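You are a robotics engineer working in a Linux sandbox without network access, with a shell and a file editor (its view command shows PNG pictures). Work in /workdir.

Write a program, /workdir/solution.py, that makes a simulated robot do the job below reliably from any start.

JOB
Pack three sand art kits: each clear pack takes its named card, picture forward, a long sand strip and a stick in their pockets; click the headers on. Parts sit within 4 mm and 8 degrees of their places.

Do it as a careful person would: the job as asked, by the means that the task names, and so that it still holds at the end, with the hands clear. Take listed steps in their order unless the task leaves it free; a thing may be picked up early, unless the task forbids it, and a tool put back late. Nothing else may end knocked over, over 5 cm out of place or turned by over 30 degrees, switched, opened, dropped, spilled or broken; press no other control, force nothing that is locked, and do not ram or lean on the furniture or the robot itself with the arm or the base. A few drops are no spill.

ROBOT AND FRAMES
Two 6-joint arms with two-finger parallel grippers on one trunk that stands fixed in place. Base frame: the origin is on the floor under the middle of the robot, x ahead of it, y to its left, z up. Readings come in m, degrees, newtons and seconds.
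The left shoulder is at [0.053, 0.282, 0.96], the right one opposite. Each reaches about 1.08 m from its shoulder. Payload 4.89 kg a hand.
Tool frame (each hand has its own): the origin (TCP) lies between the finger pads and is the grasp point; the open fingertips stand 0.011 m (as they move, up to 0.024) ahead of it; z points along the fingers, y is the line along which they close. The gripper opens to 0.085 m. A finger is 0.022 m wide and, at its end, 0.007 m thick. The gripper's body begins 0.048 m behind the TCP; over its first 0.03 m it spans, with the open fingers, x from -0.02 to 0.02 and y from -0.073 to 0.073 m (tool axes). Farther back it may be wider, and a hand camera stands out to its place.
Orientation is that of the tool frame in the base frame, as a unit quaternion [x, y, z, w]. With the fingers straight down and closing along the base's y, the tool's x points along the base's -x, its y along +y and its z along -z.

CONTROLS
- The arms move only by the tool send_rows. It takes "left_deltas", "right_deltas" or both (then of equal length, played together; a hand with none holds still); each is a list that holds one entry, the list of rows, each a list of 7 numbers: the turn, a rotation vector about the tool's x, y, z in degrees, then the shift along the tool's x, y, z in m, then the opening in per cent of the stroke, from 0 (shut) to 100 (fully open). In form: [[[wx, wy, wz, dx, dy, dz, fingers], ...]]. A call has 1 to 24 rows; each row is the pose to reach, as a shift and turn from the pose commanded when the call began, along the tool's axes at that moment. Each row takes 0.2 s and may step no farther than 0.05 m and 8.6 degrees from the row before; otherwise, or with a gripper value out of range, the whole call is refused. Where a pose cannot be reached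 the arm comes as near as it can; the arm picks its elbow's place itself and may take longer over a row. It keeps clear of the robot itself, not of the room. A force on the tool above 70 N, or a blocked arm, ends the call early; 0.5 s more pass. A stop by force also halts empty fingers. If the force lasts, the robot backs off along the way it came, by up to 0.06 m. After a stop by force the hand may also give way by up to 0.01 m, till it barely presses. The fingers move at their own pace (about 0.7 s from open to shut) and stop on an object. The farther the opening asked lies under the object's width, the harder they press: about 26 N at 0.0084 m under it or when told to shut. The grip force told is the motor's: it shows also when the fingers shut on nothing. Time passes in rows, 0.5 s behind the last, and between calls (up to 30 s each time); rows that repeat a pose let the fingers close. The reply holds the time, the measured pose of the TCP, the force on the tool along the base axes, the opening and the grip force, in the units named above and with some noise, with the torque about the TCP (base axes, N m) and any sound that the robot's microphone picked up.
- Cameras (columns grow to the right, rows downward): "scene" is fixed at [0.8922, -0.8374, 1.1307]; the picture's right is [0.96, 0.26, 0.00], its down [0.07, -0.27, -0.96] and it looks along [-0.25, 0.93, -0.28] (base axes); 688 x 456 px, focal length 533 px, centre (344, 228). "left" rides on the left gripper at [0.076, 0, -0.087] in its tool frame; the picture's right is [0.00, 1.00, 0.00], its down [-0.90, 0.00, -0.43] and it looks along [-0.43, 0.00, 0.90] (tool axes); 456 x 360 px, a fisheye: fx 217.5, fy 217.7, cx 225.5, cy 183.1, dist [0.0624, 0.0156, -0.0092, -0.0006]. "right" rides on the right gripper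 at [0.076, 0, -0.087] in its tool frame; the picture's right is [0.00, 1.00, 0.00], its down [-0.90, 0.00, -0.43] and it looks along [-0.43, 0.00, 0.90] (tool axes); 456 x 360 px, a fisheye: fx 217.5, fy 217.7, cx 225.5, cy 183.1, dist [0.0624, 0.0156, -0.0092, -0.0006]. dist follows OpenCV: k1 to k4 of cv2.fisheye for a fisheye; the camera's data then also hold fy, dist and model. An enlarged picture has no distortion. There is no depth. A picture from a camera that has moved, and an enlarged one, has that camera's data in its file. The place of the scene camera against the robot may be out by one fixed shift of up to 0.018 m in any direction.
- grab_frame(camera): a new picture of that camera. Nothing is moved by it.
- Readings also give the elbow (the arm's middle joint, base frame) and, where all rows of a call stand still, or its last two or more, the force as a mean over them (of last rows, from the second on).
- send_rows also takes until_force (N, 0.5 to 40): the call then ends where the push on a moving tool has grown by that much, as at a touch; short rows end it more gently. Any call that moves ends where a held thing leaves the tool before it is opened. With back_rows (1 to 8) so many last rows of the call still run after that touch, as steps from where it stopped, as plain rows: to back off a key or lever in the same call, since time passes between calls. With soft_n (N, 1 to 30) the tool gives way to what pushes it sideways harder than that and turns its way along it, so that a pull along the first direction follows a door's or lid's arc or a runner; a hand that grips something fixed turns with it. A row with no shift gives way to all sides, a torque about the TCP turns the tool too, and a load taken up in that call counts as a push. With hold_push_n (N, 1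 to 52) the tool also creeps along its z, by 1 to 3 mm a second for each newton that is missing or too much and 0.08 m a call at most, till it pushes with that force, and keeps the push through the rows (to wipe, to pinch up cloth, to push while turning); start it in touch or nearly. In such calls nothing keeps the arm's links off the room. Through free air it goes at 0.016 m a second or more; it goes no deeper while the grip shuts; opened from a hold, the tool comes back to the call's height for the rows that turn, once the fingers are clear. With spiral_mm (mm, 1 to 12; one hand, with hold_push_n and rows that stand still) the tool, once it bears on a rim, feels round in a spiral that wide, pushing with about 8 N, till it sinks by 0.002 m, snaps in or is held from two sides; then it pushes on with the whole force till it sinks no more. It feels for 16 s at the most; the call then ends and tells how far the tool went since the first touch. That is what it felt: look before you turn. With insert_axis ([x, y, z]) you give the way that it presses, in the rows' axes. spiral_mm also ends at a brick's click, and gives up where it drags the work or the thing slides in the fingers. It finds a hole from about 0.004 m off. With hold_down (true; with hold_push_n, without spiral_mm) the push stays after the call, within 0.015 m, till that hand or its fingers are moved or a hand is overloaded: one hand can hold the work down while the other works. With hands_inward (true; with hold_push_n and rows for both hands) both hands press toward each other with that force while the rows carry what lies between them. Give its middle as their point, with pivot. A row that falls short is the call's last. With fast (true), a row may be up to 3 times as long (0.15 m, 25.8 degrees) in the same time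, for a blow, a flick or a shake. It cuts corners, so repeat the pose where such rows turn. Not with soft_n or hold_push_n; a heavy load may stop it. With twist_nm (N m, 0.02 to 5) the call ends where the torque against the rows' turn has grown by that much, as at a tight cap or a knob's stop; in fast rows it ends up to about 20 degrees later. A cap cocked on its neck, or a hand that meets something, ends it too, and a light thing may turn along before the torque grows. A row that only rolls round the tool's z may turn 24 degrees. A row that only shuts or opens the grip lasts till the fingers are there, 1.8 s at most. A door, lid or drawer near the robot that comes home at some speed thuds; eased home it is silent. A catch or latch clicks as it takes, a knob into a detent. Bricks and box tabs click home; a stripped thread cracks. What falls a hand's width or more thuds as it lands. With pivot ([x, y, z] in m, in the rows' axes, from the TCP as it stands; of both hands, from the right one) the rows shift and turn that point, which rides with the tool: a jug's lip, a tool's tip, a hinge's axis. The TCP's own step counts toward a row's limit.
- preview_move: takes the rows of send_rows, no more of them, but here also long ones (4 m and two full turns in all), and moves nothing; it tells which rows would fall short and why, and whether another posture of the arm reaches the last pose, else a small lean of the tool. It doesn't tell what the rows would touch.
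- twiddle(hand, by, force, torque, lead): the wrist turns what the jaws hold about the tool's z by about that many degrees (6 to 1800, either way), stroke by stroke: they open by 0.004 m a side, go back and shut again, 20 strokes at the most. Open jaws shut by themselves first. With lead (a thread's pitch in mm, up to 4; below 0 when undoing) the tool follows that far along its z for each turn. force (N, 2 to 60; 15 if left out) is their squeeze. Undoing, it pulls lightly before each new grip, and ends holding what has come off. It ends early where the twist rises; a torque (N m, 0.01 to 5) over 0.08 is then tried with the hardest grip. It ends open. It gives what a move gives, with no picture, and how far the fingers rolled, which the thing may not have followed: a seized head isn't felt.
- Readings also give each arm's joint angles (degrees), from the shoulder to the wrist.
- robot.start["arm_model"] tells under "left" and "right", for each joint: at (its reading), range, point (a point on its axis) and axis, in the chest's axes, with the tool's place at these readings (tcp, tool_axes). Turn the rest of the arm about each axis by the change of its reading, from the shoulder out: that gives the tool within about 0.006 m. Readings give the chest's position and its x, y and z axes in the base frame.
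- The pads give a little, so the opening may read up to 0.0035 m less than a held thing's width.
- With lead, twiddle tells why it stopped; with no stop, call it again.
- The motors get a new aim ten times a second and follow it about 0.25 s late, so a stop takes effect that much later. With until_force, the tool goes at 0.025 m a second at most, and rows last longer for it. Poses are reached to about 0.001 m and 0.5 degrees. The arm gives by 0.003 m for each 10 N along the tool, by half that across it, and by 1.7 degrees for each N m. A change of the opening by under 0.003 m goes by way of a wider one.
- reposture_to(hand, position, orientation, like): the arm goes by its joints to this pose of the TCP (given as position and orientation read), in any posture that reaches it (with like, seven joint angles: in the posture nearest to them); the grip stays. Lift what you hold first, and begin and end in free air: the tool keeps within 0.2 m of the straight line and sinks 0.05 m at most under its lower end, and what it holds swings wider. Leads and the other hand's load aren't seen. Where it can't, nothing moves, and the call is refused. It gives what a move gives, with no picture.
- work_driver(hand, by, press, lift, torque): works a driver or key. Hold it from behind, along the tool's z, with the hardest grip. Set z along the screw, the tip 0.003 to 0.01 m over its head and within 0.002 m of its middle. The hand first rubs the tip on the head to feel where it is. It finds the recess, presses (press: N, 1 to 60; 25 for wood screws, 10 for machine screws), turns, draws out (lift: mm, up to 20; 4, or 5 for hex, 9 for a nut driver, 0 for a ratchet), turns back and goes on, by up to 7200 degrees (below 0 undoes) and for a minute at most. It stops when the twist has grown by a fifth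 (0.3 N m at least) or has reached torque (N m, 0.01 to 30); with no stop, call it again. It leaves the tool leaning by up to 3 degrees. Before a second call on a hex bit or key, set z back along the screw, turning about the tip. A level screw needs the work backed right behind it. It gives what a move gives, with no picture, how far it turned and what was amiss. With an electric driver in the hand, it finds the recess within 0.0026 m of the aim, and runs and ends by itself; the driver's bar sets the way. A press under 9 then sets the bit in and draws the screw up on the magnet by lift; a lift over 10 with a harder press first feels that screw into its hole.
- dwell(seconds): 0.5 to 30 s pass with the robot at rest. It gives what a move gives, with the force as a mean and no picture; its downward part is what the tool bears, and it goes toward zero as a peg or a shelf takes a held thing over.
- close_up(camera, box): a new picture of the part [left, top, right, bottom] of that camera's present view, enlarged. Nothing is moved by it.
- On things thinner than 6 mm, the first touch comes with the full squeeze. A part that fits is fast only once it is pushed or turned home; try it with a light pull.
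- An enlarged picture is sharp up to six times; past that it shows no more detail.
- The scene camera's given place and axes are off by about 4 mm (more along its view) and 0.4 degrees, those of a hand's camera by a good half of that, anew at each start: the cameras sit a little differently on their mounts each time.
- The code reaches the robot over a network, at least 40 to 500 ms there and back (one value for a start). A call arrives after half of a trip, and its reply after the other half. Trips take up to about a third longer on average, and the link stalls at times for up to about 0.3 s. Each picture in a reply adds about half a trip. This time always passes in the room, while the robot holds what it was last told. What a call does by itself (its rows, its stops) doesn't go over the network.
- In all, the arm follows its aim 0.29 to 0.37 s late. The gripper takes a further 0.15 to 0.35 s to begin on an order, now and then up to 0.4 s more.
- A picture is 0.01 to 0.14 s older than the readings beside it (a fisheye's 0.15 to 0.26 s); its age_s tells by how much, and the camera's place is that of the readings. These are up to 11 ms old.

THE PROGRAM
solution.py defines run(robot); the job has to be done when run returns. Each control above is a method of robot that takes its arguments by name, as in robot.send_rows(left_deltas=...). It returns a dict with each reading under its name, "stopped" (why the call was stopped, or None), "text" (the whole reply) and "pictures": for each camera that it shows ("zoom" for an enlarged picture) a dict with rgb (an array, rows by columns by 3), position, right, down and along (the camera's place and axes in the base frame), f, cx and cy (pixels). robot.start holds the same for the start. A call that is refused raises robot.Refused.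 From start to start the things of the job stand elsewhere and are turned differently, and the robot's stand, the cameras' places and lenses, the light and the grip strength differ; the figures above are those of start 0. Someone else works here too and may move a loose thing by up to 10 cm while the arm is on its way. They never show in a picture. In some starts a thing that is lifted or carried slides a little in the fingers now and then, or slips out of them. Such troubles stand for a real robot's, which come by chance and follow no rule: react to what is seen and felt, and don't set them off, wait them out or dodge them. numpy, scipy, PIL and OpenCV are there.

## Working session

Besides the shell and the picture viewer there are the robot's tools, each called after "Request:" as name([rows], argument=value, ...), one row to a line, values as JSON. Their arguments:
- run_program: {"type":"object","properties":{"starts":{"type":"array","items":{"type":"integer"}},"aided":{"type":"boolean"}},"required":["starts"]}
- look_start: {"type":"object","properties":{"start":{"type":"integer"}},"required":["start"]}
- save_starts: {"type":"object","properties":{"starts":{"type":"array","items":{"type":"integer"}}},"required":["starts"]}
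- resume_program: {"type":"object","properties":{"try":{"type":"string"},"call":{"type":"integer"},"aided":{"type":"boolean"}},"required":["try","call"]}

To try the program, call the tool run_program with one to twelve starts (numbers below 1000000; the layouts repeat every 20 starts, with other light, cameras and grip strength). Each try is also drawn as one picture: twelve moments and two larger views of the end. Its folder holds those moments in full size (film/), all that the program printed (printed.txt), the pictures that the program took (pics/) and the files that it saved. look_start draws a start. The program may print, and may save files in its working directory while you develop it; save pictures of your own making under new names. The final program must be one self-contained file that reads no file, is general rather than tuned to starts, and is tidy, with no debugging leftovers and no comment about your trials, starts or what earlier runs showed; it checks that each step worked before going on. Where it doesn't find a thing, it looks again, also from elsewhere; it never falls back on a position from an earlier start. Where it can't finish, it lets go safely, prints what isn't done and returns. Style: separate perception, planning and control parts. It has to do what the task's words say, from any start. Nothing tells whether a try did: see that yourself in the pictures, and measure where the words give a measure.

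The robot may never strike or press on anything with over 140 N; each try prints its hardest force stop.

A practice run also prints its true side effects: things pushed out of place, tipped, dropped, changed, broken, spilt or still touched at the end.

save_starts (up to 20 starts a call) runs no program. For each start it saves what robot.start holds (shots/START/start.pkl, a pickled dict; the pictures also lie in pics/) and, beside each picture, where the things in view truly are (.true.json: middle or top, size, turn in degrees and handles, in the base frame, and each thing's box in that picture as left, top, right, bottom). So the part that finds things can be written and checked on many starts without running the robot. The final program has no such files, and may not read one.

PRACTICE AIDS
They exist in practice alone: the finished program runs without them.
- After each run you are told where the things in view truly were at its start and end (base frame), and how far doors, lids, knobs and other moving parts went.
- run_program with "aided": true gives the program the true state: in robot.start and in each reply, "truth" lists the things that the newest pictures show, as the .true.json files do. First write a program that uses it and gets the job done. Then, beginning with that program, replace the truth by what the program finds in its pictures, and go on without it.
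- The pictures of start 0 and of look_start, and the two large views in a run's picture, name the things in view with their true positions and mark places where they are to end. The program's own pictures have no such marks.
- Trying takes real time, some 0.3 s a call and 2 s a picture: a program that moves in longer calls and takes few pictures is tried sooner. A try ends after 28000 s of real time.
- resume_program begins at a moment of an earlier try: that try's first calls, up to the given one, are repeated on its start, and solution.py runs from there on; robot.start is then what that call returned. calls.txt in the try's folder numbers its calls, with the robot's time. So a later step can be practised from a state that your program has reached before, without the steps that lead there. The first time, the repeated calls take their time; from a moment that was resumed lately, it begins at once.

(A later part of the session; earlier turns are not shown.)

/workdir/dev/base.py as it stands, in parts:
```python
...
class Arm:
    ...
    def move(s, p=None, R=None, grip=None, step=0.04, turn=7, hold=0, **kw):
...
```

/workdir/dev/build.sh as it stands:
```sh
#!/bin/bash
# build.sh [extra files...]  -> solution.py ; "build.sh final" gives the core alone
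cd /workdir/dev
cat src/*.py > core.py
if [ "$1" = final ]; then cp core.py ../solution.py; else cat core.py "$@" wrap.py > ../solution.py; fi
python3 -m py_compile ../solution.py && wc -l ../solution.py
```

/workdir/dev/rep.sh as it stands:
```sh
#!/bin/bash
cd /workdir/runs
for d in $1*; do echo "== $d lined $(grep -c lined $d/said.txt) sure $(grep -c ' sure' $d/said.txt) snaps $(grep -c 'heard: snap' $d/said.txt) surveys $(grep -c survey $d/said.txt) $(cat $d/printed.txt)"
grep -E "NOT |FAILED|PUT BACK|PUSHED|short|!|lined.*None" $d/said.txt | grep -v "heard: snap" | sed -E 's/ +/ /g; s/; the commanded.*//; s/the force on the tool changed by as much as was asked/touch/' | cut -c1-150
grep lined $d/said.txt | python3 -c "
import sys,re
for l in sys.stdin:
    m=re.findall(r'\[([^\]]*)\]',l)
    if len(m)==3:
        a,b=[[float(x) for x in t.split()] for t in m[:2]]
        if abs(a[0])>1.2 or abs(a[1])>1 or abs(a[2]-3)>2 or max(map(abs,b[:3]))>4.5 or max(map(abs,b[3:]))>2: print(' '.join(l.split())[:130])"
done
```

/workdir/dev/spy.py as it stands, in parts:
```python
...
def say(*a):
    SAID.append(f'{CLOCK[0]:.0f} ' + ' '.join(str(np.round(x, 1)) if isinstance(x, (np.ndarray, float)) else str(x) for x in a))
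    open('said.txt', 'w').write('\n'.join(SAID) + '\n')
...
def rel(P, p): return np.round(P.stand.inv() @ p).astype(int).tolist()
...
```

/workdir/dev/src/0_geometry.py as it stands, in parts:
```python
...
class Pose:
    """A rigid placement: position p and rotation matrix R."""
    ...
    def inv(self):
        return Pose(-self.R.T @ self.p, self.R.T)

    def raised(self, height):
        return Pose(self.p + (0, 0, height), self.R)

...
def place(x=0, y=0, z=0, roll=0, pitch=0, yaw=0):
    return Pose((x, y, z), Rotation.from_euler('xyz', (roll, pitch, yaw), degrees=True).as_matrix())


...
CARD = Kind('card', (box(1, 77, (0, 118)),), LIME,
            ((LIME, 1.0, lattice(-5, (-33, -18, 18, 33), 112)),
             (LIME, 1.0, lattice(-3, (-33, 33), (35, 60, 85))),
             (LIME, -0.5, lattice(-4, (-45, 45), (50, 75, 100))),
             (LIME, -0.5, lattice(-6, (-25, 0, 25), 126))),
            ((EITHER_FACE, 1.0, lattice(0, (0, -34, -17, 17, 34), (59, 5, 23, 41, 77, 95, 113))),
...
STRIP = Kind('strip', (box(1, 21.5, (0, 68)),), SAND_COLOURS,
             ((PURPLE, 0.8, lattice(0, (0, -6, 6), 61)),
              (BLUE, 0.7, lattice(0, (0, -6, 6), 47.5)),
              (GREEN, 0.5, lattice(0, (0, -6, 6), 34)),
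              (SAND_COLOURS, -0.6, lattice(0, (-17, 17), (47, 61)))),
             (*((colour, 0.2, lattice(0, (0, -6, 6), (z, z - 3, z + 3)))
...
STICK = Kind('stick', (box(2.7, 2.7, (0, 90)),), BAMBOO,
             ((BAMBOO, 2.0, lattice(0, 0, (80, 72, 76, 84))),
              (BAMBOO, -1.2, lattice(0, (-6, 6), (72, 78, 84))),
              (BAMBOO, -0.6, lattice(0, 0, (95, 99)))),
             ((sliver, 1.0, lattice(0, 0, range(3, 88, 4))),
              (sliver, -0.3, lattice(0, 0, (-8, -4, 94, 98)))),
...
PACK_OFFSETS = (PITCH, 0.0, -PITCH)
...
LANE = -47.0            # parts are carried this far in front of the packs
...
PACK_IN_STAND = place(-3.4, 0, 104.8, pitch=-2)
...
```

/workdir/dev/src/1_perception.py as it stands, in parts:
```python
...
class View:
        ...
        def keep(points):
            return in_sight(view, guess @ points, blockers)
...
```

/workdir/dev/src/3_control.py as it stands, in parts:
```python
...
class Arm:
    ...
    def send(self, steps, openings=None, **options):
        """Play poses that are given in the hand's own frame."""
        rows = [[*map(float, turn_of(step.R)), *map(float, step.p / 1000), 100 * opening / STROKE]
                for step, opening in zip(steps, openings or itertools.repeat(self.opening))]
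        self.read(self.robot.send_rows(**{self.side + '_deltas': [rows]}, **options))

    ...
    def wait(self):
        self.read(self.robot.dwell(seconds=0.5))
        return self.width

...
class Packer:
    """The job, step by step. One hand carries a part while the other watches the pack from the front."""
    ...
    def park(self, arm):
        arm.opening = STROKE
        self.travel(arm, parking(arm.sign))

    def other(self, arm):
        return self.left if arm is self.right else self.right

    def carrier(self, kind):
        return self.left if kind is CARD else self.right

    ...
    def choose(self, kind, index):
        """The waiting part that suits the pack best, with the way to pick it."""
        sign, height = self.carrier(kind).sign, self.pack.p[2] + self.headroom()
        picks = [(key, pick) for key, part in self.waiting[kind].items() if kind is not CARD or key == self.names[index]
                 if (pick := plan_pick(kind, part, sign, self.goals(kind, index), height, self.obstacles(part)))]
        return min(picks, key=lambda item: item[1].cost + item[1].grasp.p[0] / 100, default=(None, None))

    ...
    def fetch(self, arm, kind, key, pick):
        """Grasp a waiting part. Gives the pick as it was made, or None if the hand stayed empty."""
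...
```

Request:
run_program(starts=[82,83,84,85,86,87,88,89,91,92,95,96])

```text
start 82: the program ran to its end; ended at 584 s after 342 calls; force stops 0; side effects: none; picture: runs/042_start82/film.png
truly, at the start (base frame, m): fish card middle [0.709, 0.32, 0.824], turned -90.0 degrees; car card middle [0.765, 0.242, 0.824], turned -90.0 degrees; deer card middle [0.653, 0.398, 0.824], turned -90.0 degrees; long sand strip middle [0.652, -0.195, 0.798], turned -90.0 degrees; long bamboo stick middle [0.654, -0.239, 0.809], turned -90.0 degrees; long sand strip middle [0.712, -0.195, 0.798], turned -90.0 degrees; long bamboo stick middle [0.714, -0.239, 0.809], turned -90.0 degrees; long sand strip middle [0.772, -0.195, 0.798], turned -90.0 degrees; long bamboo stick middle [0.774, -0.239, 0.809], turned -90.0 degrees; red header middle [0.617, -0.085, 0.781], turned -85.0 degrees; red header middle [0.73, -0.403, 0.781], turned -127.0 degrees; red header middle [0.831, -0.314, 0.781], turned -94.0 degrees; clear triple pack middle [0.706, 0.015, 0.829], turned -90.0 degrees
truly, at the end (base frame, m): fish card middle [0.71, 0.112, 0.83], turned -90.0 degrees; car card middle [0.71, 0.014, 0.83], turned -90.0 degrees; deer card middle [0.71, -0.082, 0.83], turned -90.0 degrees; long sand strip middle [0.7, 0.13, 0.855], turned -90.0 degrees; long bamboo stick middle [0.701, 0.085, 0.844], turned -90.0 degrees; long sand strip middle [0.7, 0.034, 0.855], turned -90.0 degrees; long bamboo stick middle [0.701, -0.011, 0.844], turned -90.0 degrees; long sand strip middle [0.7, -0.065, 0.855], turned -90.0 degrees; long bamboo stick middle [0.702, -0.11, 0.844], turned -90.0 degrees; red header middle [0.702, 0.111, 0.905], turned -90.0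 degrees; red header middle [0.702, 0.014, 0.905], turned -90.0 degrees; red header middle [0.702, -0.083, 0.905], turned -89.0 degrees; clear triple pack middle [0.705, 0.014, 0.829], turned -90.0 degrees

start 83: the program ran to its end; ended at 678 s after 332 calls; force stops 0; side effects: none; picture: runs/042_start83/film.png
truly, at the start (base frame, m): fish card middle [0.659, 0.27, 0.824], turned -90.0 degrees; car card middle [0.715, 0.192, 0.824], turned -90.0 degrees; deer card middle [0.603, 0.348, 0.824], turned -90.0 degrees; long sand strip middle [0.602, -0.245, 0.798], turned -90.0 degrees; long bamboo stick middle [0.604, -0.289, 0.809], turned -90.0 degrees; long sand strip middle [0.662, -0.245, 0.798], turned -90.0 degrees; long bamboo stick middle [0.664, -0.289, 0.809], turned -90.0 degrees; long sand strip middle [0.722, -0.245, 0.798], turned -90.0 degrees; long bamboo stick middle [0.724, -0.289, 0.809], turned -90.0 degrees; red header middle [0.796, -0.26, 0.781], turned 87.0 degrees; red header middle [0.653, -0.442, 0.781], turned 102.0 degrees; red header middle [0.781, -0.374, 0.781], turned 91.0 degrees; clear triple pack middle [0.656, -0.035, 0.829], turned -90.0 degrees
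truly, at the end (base frame, m): fish card middle [0.66, 0.062, 0.83], turned -90.0 degrees; car card middle [0.66, -0.037, 0.83], turned -90.0 degrees; deer card middle [0.66, -0.132, 0.83], turned -89.0 degrees; long sand strip middle [0.65, 0.082, 0.855], turned -90.0 degrees; long bamboo stick middle [0.652, 0.033, 0.844], turned -84.0 degrees; long sand strip middle [0.65, -0.018, 0.855], turned -90.0 degrees; long bamboo stick middle [0.651, -0.062, 0.844], turned -89.0 degrees; long sand strip middle [0.65, -0.112, 0.855], turned -90.0 degrees; long bamboo stick middle [0.652, -0.16, 0.844], turned -89.0 degrees; red header middle [0.652, -0.133, 0.905], turned 89.0 degrees; red header middle [0.652, 0.061, 0.905], turned 90.0 degrees; red header middle [0.652, -0.036, 0.905], turned 91.0 degrees; clear triple pack middle [0.655, -0.036, 0.829], turned -90.0 degrees; small usb plug middle [0.746, -0.073, 0.763], turned -30.0 degrees

start 84: the program ran to its end; ended at 689 s after 349 calls; force stops 0; side effects: none; picture: runs/042_start84/film.png
truly, at the start (base frame, m): fish card middle [0.809, 0.32, 0.824], turned -90.0 degrees; car card middle [0.865, 0.242, 0.824], turned -90.0 degrees; deer card middle [0.753, 0.398, 0.824], turned -90.0 degrees; long sand strip middle [0.752, -0.195, 0.798], turned -90.0 degrees; long bamboo stick middle [0.754, -0.239, 0.809], turned -90.0 degrees; long sand strip middle [0.812, -0.195, 0.798], turned -90.0 degrees; long bamboo stick middle [0.814, -0.239, 0.809], turned -90.0 degrees; long sand strip middle [0.872, -0.195, 0.798], turned -90.0 degrees; long bamboo stick middle [0.874, -0.239, 0.809], turned -90.0 degrees; red header middle [0.851, -0.415, 0.781], turned 3.0 degrees; red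 header middle [0.943, -0.106, 0.781], turned -18.0 degrees; red header middle [0.873, -0.298, 0.781], turned -137.0 degrees; clear triple pack middle [0.806, 0.015, 0.829], turned -90.0 degrees
truly, at the end (base frame, m): fish card middle [0.81, 0.111, 0.83], turned -90.0 degrees; car card middle [0.81, 0.013, 0.83], turned -90.0 degrees; deer card middle [0.81, -0.084, 0.83], turned -89.0 degrees; long sand strip middle [0.8, 0.131, 0.855], turned -88.0 degrees; long bamboo stick middle [0.802, 0.085, 0.844], turned -76.0 degrees; long sand strip middle [0.8, 0.034, 0.855], turned -90.0 degrees; long bamboo stick middle [0.802, -0.012, 0.844], turned -112.0 degrees; long sand strip middle [0.8, -0.064, 0.855], turned -90.0 degrees; long bamboo stick middle [0.802, -0.109, 0.844], turned -90.0 degrees; red header middle [0.802, 0.112, 0.905], turned 90.0 degrees; red header middle [0.802, -0.082, 0.905], turned 90.0 degrees; red header middle [0.802, 0.015, 0.905], turned -89.0 degrees; clear triple pack middle [0.805, 0.015, 0.829], turned -90.0 degrees; small usb plug middle [0.896, -0.023, 0.763], turned -30.0 degrees
truly, parts that move: yellow tray right inner wall turns from 90 (shut) to 0 (open) degrees: 0 at the start, 0 to 0 on the way, 0 at the end

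start 85: the program ran to its end; ended at 649 s after 331 calls; force stops 0; side effects: none; picture: runs/042_start85/film.png
truly, at the start (base frame, m): fish card middle [0.809, 0.22, 0.824], turned -90.0 degrees; car card middle [0.865, 0.142, 0.824], turned -90.0 degrees; deer card middle [0.753, 0.298, 0.824], turned -90.0 degrees; long sand strip middle [0.752, -0.295, 0.798], turned -90.0 degrees; long bamboo stick middle [0.754, -0.339, 0.809], turned -90.0 degrees; long sand strip middle [0.812, -0.295, 0.798], turned -90.0 degrees; long bamboo stick middle [0.814, -0.339, 0.809], turned -90.0 degrees; long sand strip middle [0.872, -0.295, 0.798], turned -90.0 degrees; long bamboo stick middle [0.874, -0.339, 0.809], turned -90.0 degrees; red header middle [0.749, -0.472, 0.781], turned 92.0 degrees; red header middle [0.952, -0.235, 0.781], turned 11.0 degrees; red header middle [0.934, -0.47, 0.781], turned 87.0 degrees; clear triple pack middle [0.806, -0.085, 0.829], turned -90.0 degrees
truly, at the end (base frame, m): fish card middle [0.81, 0.011, 0.83], turned -90.0 degrees; car card middle [0.81, -0.087, 0.83], turned -90.0 degrees; deer card middle [0.81, -0.183, 0.83], turned -90.0 degrees; long sand strip middle [0.801, 0.029, 0.855], turned -89.0 degrees; long bamboo stick middle [0.802, -0.015, 0.844], turned -91.0 degrees; long sand strip middle [0.8, -0.067, 0.855], turned -90.0 degrees; long bamboo stick middle [0.801, -0.112, 0.844], turned -85.0 degrees; long sand strip middle [0.8, -0.163, 0.855], turned -90.0 degrees; long bamboo stick middle [0.802, -0.209, 0.844], turned -91.0 degrees; red header middle [0.802, 0.011, 0.905], turned 90.0 degrees; red header middle [0.802, -0.086, 0.905], turned 90.0 degrees; red header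 middle [0.802, -0.183, 0.905], turned 90.0 degrees; clear triple pack middle [0.805, -0.086, 0.829], turned -90.0 degrees; small usb plug middle [0.896, -0.123, 0.763], turned -30.0 degrees
truly, parts that move: yellow tray right inner wall turns from 90 (shut) to 0 (open) degrees: 0 at the start, 0 to 0 on the way, 0 at the end

start 86: the program ran to its end; ended at 648 s after 330 calls; force stops 0; side effects: none; picture: runs/042_start86/film.png
truly, at the start (base frame, m): fish card middle [0.709, 0.42, 0.824], turned -90.0 degrees; car card middle [0.765, 0.342, 0.824], turned -90.0 degrees; deer card middle [0.653, 0.498, 0.824], turned -90.0 degrees; long sand strip middle [0.652, -0.095, 0.798], turned -90.0 degrees; long bamboo stick middle [0.654, -0.139, 0.809], turned -90.0 degrees; long sand strip middle [0.712, -0.095, 0.798], turned -90.0 degrees; long bamboo stick middle [0.714, -0.139, 0.809], turned -90.0 degrees; long sand strip middle [0.772, -0.095, 0.798], turned -90.0 degrees; long bamboo stick middle [0.774, -0.139, 0.809], turned -90.0 degrees; red header middle [0.642, -0.257, 0.781], turned 102.0 degrees; red header middle [0.734, -0.213, 0.781], turned 17.0 degrees; red header middle [0.841, -0.259, 0.781], turned -88.0 degrees; clear triple pack middle [0.706, 0.115, 0.829], turned -90.0 degrees; small usb plug middle [0.796, 0.077, 0.763], turned -30.0 degrees
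truly, at the end (base frame, m): fish card middle [0.71, 0.21, 0.83], turned -90.0 degrees; car card middle [0.71, 0.113, 0.83], turned -90.0 degrees; deer card middle [0.711, 0.018, 0.83], turned -91.0 degrees; long sand strip middle [0.701, 0.23, 0.855], turned -90.0 degrees; long bamboo stick middle [0.703, 0.184, 0.844], turned -90.0 degrees; long sand strip middle [0.701, 0.133, 0.855], turned -90.0 degrees; long bamboo stick middle [0.702, 0.087, 0.844], turned -67.0 degrees; long sand strip middle [0.701, 0.036, 0.855], turned -90.0 degrees; long bamboo stick middle [0.703, -0.01, 0.844], turned -91.0 degrees; red header middle [0.703, 0.212, 0.905], turned 90.0 degrees; red header middle [0.703, 0.115, 0.905], turned 90.0 degrees; red header middle [0.703, 0.018, 0.905], turned -90.0 degrees; clear triple pack middle [0.706, 0.115, 0.829], turned -90.0 degrees; small usb plug middle [0.796, 0.077, 0.763], turned -30.0 degrees

start 87: the program ran to its end; ended at 2278 s after 996 calls; force stops 0; side effects: kit card car on the floor; picture: runs/042_start87/film.png
truly, at the start (base frame, m): fish card middle [0.809, 0.37, 0.824], turned -90.0 degrees; car card middle [0.865, 0.292, 0.824], turned -90.0 degrees; deer card middle [0.753, 0.448, 0.824], turned -90.0 degrees; long sand strip middle [0.752, -0.145, 0.798], turned -90.0 degrees; long bamboo stick middle [0.754, -0.189, 0.809], turned -90.0 degrees; long sand strip middle [0.812, -0.145, 0.798], turned -90.0 degrees; long bamboo stick middle [0.814, -0.189, 0.809], turned -90.0 degrees; long sand strip middle [0.872, -0.145, 0.798], turned -90.0 degrees; long bamboo stick middle [0.874, -0.189, 0.809], turned -90.0 degrees; red header middle [0.727, -0.031, 0.781], turned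 120.0 degrees; red header middle [0.803, -0.428, 0.781], turned -66.0 degrees; red header middle [0.909, -0.305, 0.781], turned 120.0 degrees; clear triple pack middle [0.806, 0.065, 0.829], turned -90.0 degrees
truly, at the end (base frame, m): fish card middle [0.81, 0.162, 0.83], turned -89.0 degrees; car card middle [0.797, 0.058, 0.001], turned -88.0 degrees; deer card middle [0.81, -0.032, 0.83], turned -90.0 degrees; long sand strip middle [0.8, 0.181, 0.855], turned -90.0 degrees; long sand strip middle [0.8, 0.083, 0.855], turned -90.0 degrees; long sand strip middle [0.8, -0.013, 0.855], turned -90.0 degrees; red header middle [0.803, 0.162, 0.905], turned -90.0 degrees; red header middle [0.803, -0.032, 0.905], turned -90.0 degrees; red header middle [0.909, -0.305, 0.781], turned 120.0 degrees; clear triple pack middle [0.806, 0.065, 0.829], turned -90.0 degrees; small usb plug middle [0.896, 0.027, 0.763], turned -30.0 degrees
truly, parts that move: yellow tray right inner wall turns from 90 (shut) to 0 (open) degrees: 0 at the start, 0 to 0 on the way, 0 at the end; yellow tray right wall top turns from 90 (shut) to 0 (open) degrees: 0 at the start, 0 to 0 on the way, 0 at the end; yellow tray right front ear turns from 90 (shut) to 0 (open) degrees: 0 at the start, 0 to 0 on the way, 0 at the end; top stock drawer slides from 0 (shut) to 475 (open) mm: 0 at the start, 0 to 0 on the way, 0 at the end
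Not done: the card of pack 2 from the left.
Not done: the header of pack 2 from the left.

start 88: the program ran to its end; ended at 607 s after 336 calls; force stops 0; side effects: none; picture: runs/042_start88/film.png
truly, at the start (base frame, m): fish card middle [0.759, 0.32, 0.824], turned -90.0 degrees; car card middle [0.815, 0.242, 0.824], turned -90.0 degrees; deer card middle [0.703, 0.398, 0.824], turned -90.0 degrees; long sand strip middle [0.702, -0.195, 0.798], turned -90.0 degrees; long bamboo stick middle [0.704, -0.239, 0.809], turned -90.0 degrees; long sand strip middle [0.762, -0.195, 0.798], turned -90.0 degrees; long bamboo stick middle [0.764, -0.239, 0.809], turned -90.0 degrees; long sand strip middle [0.822, -0.195, 0.798], turned -90.0 degrees; long bamboo stick middle [0.824, -0.239, 0.809], turned -90.0 degrees; red header middle [0.726, -0.321, 0.781], turned 11.0 degrees; red header middle [0.728, -0.449, 0.781], turned 137.0 degrees; red header middle [0.883, -0.391, 0.781], turned -119.0 degrees; clear triple pack middle [0.756, 0.015, 0.829], turned -90.0 degrees
truly, at the end (base frame, m): fish card middle [0.76, 0.112, 0.83], turned -90.0 degrees; car card middle [0.76, 0.014, 0.83], turned -90.0 degrees; deer card middle [0.76, -0.082, 0.83], turned -90.0 degrees; long sand strip middle [0.751, 0.131, 0.855], turned -92.0 degrees; long bamboo stick middle [0.752, 0.085, 0.844], turned -90.0 degrees; long sand strip middle [0.751, 0.033, 0.855], turned -90.0 degrees; long bamboo stick middle [0.753, -0.012, 0.844], turned -90.0 degrees; long sand strip middle [0.751, -0.064, 0.855], turned -90.0 degrees; long bamboo stick middle [0.752, -0.11, 0.844], turned -91.0 degrees; red header middle [0.753, 0.111, 0.905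], turned 89.0 degrees; red header middle [0.753, 0.014, 0.905], turned 90.0 degrees; red header middle [0.753, -0.083, 0.905], turned -90.0 degrees; clear triple pack middle [0.756, 0.014, 0.829], turned -90.0 degrees

start 89: the program ran to its end; ended at 674 s after 318 calls; force stops 0; side effects: none; picture: runs/042_start89/film.png
truly, at the start (base frame, m): fish card middle [0.659, 0.27, 0.824], turned -90.0 degrees; car card middle [0.715, 0.192, 0.824], turned -90.0 degrees; deer card middle [0.603, 0.348, 0.824], turned -90.0 degrees; long sand strip middle [0.602, -0.245, 0.798], turned -90.0 degrees; long bamboo stick middle [0.604, -0.289, 0.809], turned -90.0 degrees; long sand strip middle [0.662, -0.245, 0.798], turned -90.0 degrees; long bamboo stick middle [0.664, -0.289, 0.809], turned -90.0 degrees; long sand strip middle [0.722, -0.245, 0.798], turned -90.0 degrees; long bamboo stick middle [0.724, -0.289, 0.809], turned -90.0 degrees; red header middle [0.778, -0.204, 0.781], turned 122.0 degrees; red header middle [0.649, -0.437, 0.781], turned -53.0 degrees; red header middle [0.785, -0.453, 0.781], turned 88.0 degrees; clear triple pack middle [0.656, -0.035, 0.829], turned -90.0 degrees
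truly, at the end (base frame, m): fish card middle [0.66, 0.062, 0.83], turned -90.0 degrees; car card middle [0.66, -0.036, 0.83], turned -90.0 degrees; deer card middle [0.66, -0.132, 0.83], turned -90.0 degrees; long sand strip middle [0.651, 0.08, 0.855], turned -90.0 degrees; long bamboo stick middle [0.652, 0.034, 0.844], turned -91.0 degrees; long sand strip middle [0.651, -0.016, 0.855], turned -93.0 degrees; long bamboo stick middle [0.651, -0.061, 0.844], turned -68.0 degrees; long sand strip middle [0.651, -0.114, 0.855], turned -87.0 degrees; long bamboo stick middle [0.651, -0.158, 0.844], turned -91.0 degrees; red header middle [0.652, -0.035, 0.905], turned 90.0 degrees; red header middle [0.652, 0.062, 0.905], turned -90.0 degrees; red header middle [0.652, -0.132, 0.905], turned 90.0 degrees; clear triple pack middle [0.656, -0.035, 0.829], turned -90.0 degrees; small usb plug middle [0.746, -0.073, 0.763], turned -30.0 degrees

start 91: the program ran to its end; ended at 595 s after 329 calls; force stops 0; side effects: none; picture: runs/042_start91/film.png
truly, at the start (base frame, m): fish card middle [0.709, 0.32, 0.824], turned -90.0 degrees; car card middle [0.765, 0.242, 0.824], turned -90.0 degrees; deer card middle [0.653, 0.398, 0.824], turned -90.0 degrees; long sand strip middle [0.652, -0.195, 0.798], turned -90.0 degrees; long bamboo stick middle [0.654, -0.239, 0.809], turned -90.0 degrees; long sand strip middle [0.712, -0.195, 0.798], turned -90.0 degrees; long bamboo stick middle [0.714, -0.239, 0.809], turned -90.0 degrees; long sand strip middle [0.772, -0.195, 0.798], turned -90.0 degrees; long bamboo stick middle [0.774, -0.239, 0.809], turned -90.0 degrees; red header middle [0.682, -0.311, 0.781], turned -154.0 degrees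; red header middle [0.645, -0.104, 0.781], turned -88.0 degrees; red header middle [0.846, -0.121, 0.781], turned -80.0 degrees; clear triple pack middle [0.706, 0.015, 0.829], turned -90.0 degrees; small usb plug middle [0.796, -0.023, 0.763], turned -30.0 degrees
truly, at the end (base frame, m): fish card middle [0.71, 0.112, 0.83], turned -90.0 degrees; car card middle [0.71, 0.015, 0.83], turned -90.0 degrees; deer card middle [0.71, -0.083, 0.83], turned -91.0 degrees; long sand strip middle [0.701, 0.131, 0.855], turned -90.0 degrees; long bamboo stick middle [0.703, 0.085, 0.844], turned -90.0 degrees; long sand strip middle [0.701, 0.034, 0.855], turned -91.0 degrees; long bamboo stick middle [0.701, -0.012, 0.844], turned -90.0 degrees; long sand strip middle [0.7, -0.064, 0.855], turned -90.0 degrees; long bamboo stick middle [0.701, -0.109, 0.844], turned -91.0 degrees; red header middle [0.703, 0.112, 0.905], turned -90.0 degrees; red header middle [0.703, -0.082, 0.905], turned -90.0 degrees; red header middle [0.703, 0.015, 0.905], turned -90.0 degrees; clear triple pack middle [0.706, 0.015, 0.829], turned -90.0 degrees; small usb plug middle [0.796, -0.023, 0.763], turned -30.0 degrees

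start 92: the program ran to its end; ended at 673 s after 324 calls; force stops 0; side effects: none; picture: runs/042_start92/film.png
truly, at the start (base frame, m): fish card middle [0.759, 0.27, 0.824], turned -90.0 degrees; car card middle [0.815, 0.192, 0.824], turned -90.0 degrees; deer card middle [0.703, 0.348, 0.824], turned -90.0 degrees; long sand strip middle [0.702, -0.245, 0.798], turned -90.0 degrees; long bamboo stick middle [0.704, -0.289, 0.809], turned -90.0 degrees; long sand strip middle [0.762, -0.245, 0.798], turned -90.0 degrees; long bamboo stick middle [0.764, -0.289, 0.809], turned -90.0 degrees; long sand strip middle [0.822, -0.245, 0.798], turned -90.0 degrees; long bamboo stick middle [0.824, -0.289, 0.809], turned -90.0 degrees; red header middle [0.7, -0.389, 0.781], turned -88.0 degrees; red header middle [0.827, -0.37, 0.781], turned -3.0 degrees; red header middle [0.844, -0.454, 0.781], turned -115.0 degrees; clear triple pack middle [0.756, -0.035, 0.829], turned -90.0 degrees
truly, at the end (base frame, m): fish card middle [0.76, 0.063, 0.83], turned -91.0 degrees; car card middle [0.76, -0.035, 0.83], turned -90.0 degrees; deer card middle [0.76, -0.132, 0.83], turned -90.0 degrees; long sand strip middle [0.75, 0.081, 0.855], turned -90.0 degrees; long bamboo stick middle [0.751, 0.036, 0.844], turned -85.0 degrees; long sand strip middle [0.75, -0.016, 0.855], turned -90.0 degrees; long bamboo stick middle [0.751, -0.062, 0.844], turned -90.0 degrees; long sand strip middle [0.75, -0.113, 0.855], turned -90.0 degrees; long bamboo stick middle [0.753, -0.16, 0.844], turned -92.0 degrees; red header middle [0.752, 0.062, 0.905], turned -90.0 degrees; red header middle [0.752, -0.035, 0.905], turned 90.0 degrees; red header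 middle [0.752, -0.132, 0.905], turned -90.0 degrees; clear triple pack middle [0.755, -0.035, 0.829], turned -90.0 degrees; small usb plug middle [0.846, -0.073, 0.763], turned -30.0 degrees

start 95: the program ran to its end; ended at 1572 s after 683 calls; force stops 0; side effects: none; picture: runs/042_start95/film.png
truly, at the start (base frame, m): fish card middle [0.809, 0.27, 0.824], turned -90.0 degrees; car card middle [0.865, 0.192, 0.824], turned -90.0 degrees; deer card middle [0.753, 0.348, 0.824], turned -90.0 degrees; long sand strip middle [0.752, -0.245, 0.798], turned -90.0 degrees; long bamboo stick middle [0.754, -0.289, 0.809], turned -90.0 degrees; long sand strip middle [0.812, -0.245, 0.798], turned -90.0 degrees; long bamboo stick middle [0.814, -0.289, 0.809], turned -90.0 degrees; long sand strip middle [0.872, -0.245, 0.798], turned -90.0 degrees; long bamboo stick middle [0.874, -0.289, 0.809], turned -90.0 degrees; red header middle [0.849, -0.466, 0.781], turned 71.0 degrees; red header middle [0.929, -0.165, 0.781], turned 19.0 degrees; red header middle [0.756, -0.132, 0.781], turned -98.0 degrees; clear triple pack middle [0.806, -0.035, 0.829], turned -90.0 degrees
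truly, at the end (base frame, m): fish card middle [0.81, 0.062, 0.83], turned -90.0 degrees; car card middle [0.81, -0.033, 0.83], turned -91.0 degrees; deer card middle [0.81, -0.13, 0.83], turned -90.0 degrees; long sand strip middle [0.801, 0.08, 0.855], turned -93.0 degrees; long sand strip middle [0.8, -0.015, 0.855], turned -90.0 degrees; long bamboo stick middle [0.801, -0.062, 0.844], turned -90.0 degrees; long sand strip middle [0.8, -0.111, 0.855], turned -90.0 degrees; long bamboo stick middle [0.801, -0.159, 0.844], turned 23.0 degrees; red header middle [0.802, 0.062, 0.905], turned 90.0 degrees; red header middle [0.802, -0.035, 0.905], turned 90.0 degrees; red header middle [0.802, -0.132, 0.905], turned -91.0 degrees; clear triple pack middle [0.805, -0.035, 0.829], turned -90.0 degrees
truly, parts that move: yellow tray right inner wall turns from 90 (shut) to 0 (open) degrees: 0 at the start, 0 to 0 on the way, 0 at the end; yellow tray right wall top turns from 90 (shut) to 0 (open) degrees: 0 at the start, 0 to 0 on the way, 0 at the end; yellow tray right front ear turns from 90 (shut) to 0 (open) degrees: 0 at the start, 0 to 0 on the way, 0 at the end

start 96: the program ran to its end; ended at 638 s after 358 calls; force stops 0; side effects: none; picture: runs/042_start96/film.png
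truly, at the start (base frame, m): fish card middle [0.859, 0.32, 0.824], turned -90.0 degrees; car card middle [0.915, 0.242, 0.824], turned -90.0 degrees; deer card middle [0.803, 0.398, 0.824], turned -90.0 degrees; long sand strip middle [0.802, -0.195, 0.798], turned -90.0 degrees; long bamboo stick middle [0.804, -0.239, 0.809], turned -90.0 degrees; long sand strip middle [0.862, -0.195, 0.798], turned -90.0 degrees; long bamboo stick middle [0.864, -0.239, 0.809], turned -90.0 degrees; long sand strip middle [0.922, -0.195, 0.798], turned -90.0 degrees; long bamboo stick middle [0.924, -0.239, 0.809], turned -90.0 degrees; red header middle [0.922, -0.413, 0.781], turned 95.0 degrees; red header middle [0.849, -0.407, 0.781], turned -87.0 degrees; red header middle [0.791, -0.369, 0.781], turned -108.0 degrees; clear triple pack middle [0.856, 0.015, 0.829], turned -90.0 degrees
truly, at the end (base frame, m): fish card middle [0.859, 0.112, 0.83], turned -90.0 degrees; car card middle [0.859, 0.015, 0.83], turned -90.0 degrees; deer card middle [0.859, -0.081, 0.83], turned -90.0 degrees; long sand strip middle [0.85, 0.131, 0.855], turned -90.0 degrees; long bamboo stick middle [0.851, 0.087, 0.844], turned -92.0 degrees; long sand strip middle [0.85, 0.034, 0.855], turned -90.0 degrees; long bamboo stick middle [0.851, -0.013, 0.844], turned -92.0 degrees; long sand strip middle [0.85, -0.063, 0.855], turned -93.0 degrees; long bamboo stick middle [0.852, -0.11, 0.844], turned -90.0 degrees; red header middle [0.851, -0.082, 0.905], turned -90.0 degrees; red header middle [0.851, 0.112, 0.905], turned 90.0 degrees; red header middle [0.851, 0.015, 0.905], turned -90.0 degrees; clear triple pack middle [0.855, 0.015, 0.829], turned -90.0 degrees; small usb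 plug middle [0.946, -0.023, 0.763], turned -30.0 degrees
truly, parts that move: yellow tray right inner wall turns from 90 (shut) to 0 (open) degrees: 0 at the start, 0 to 0 on the way, 0 at the end
```

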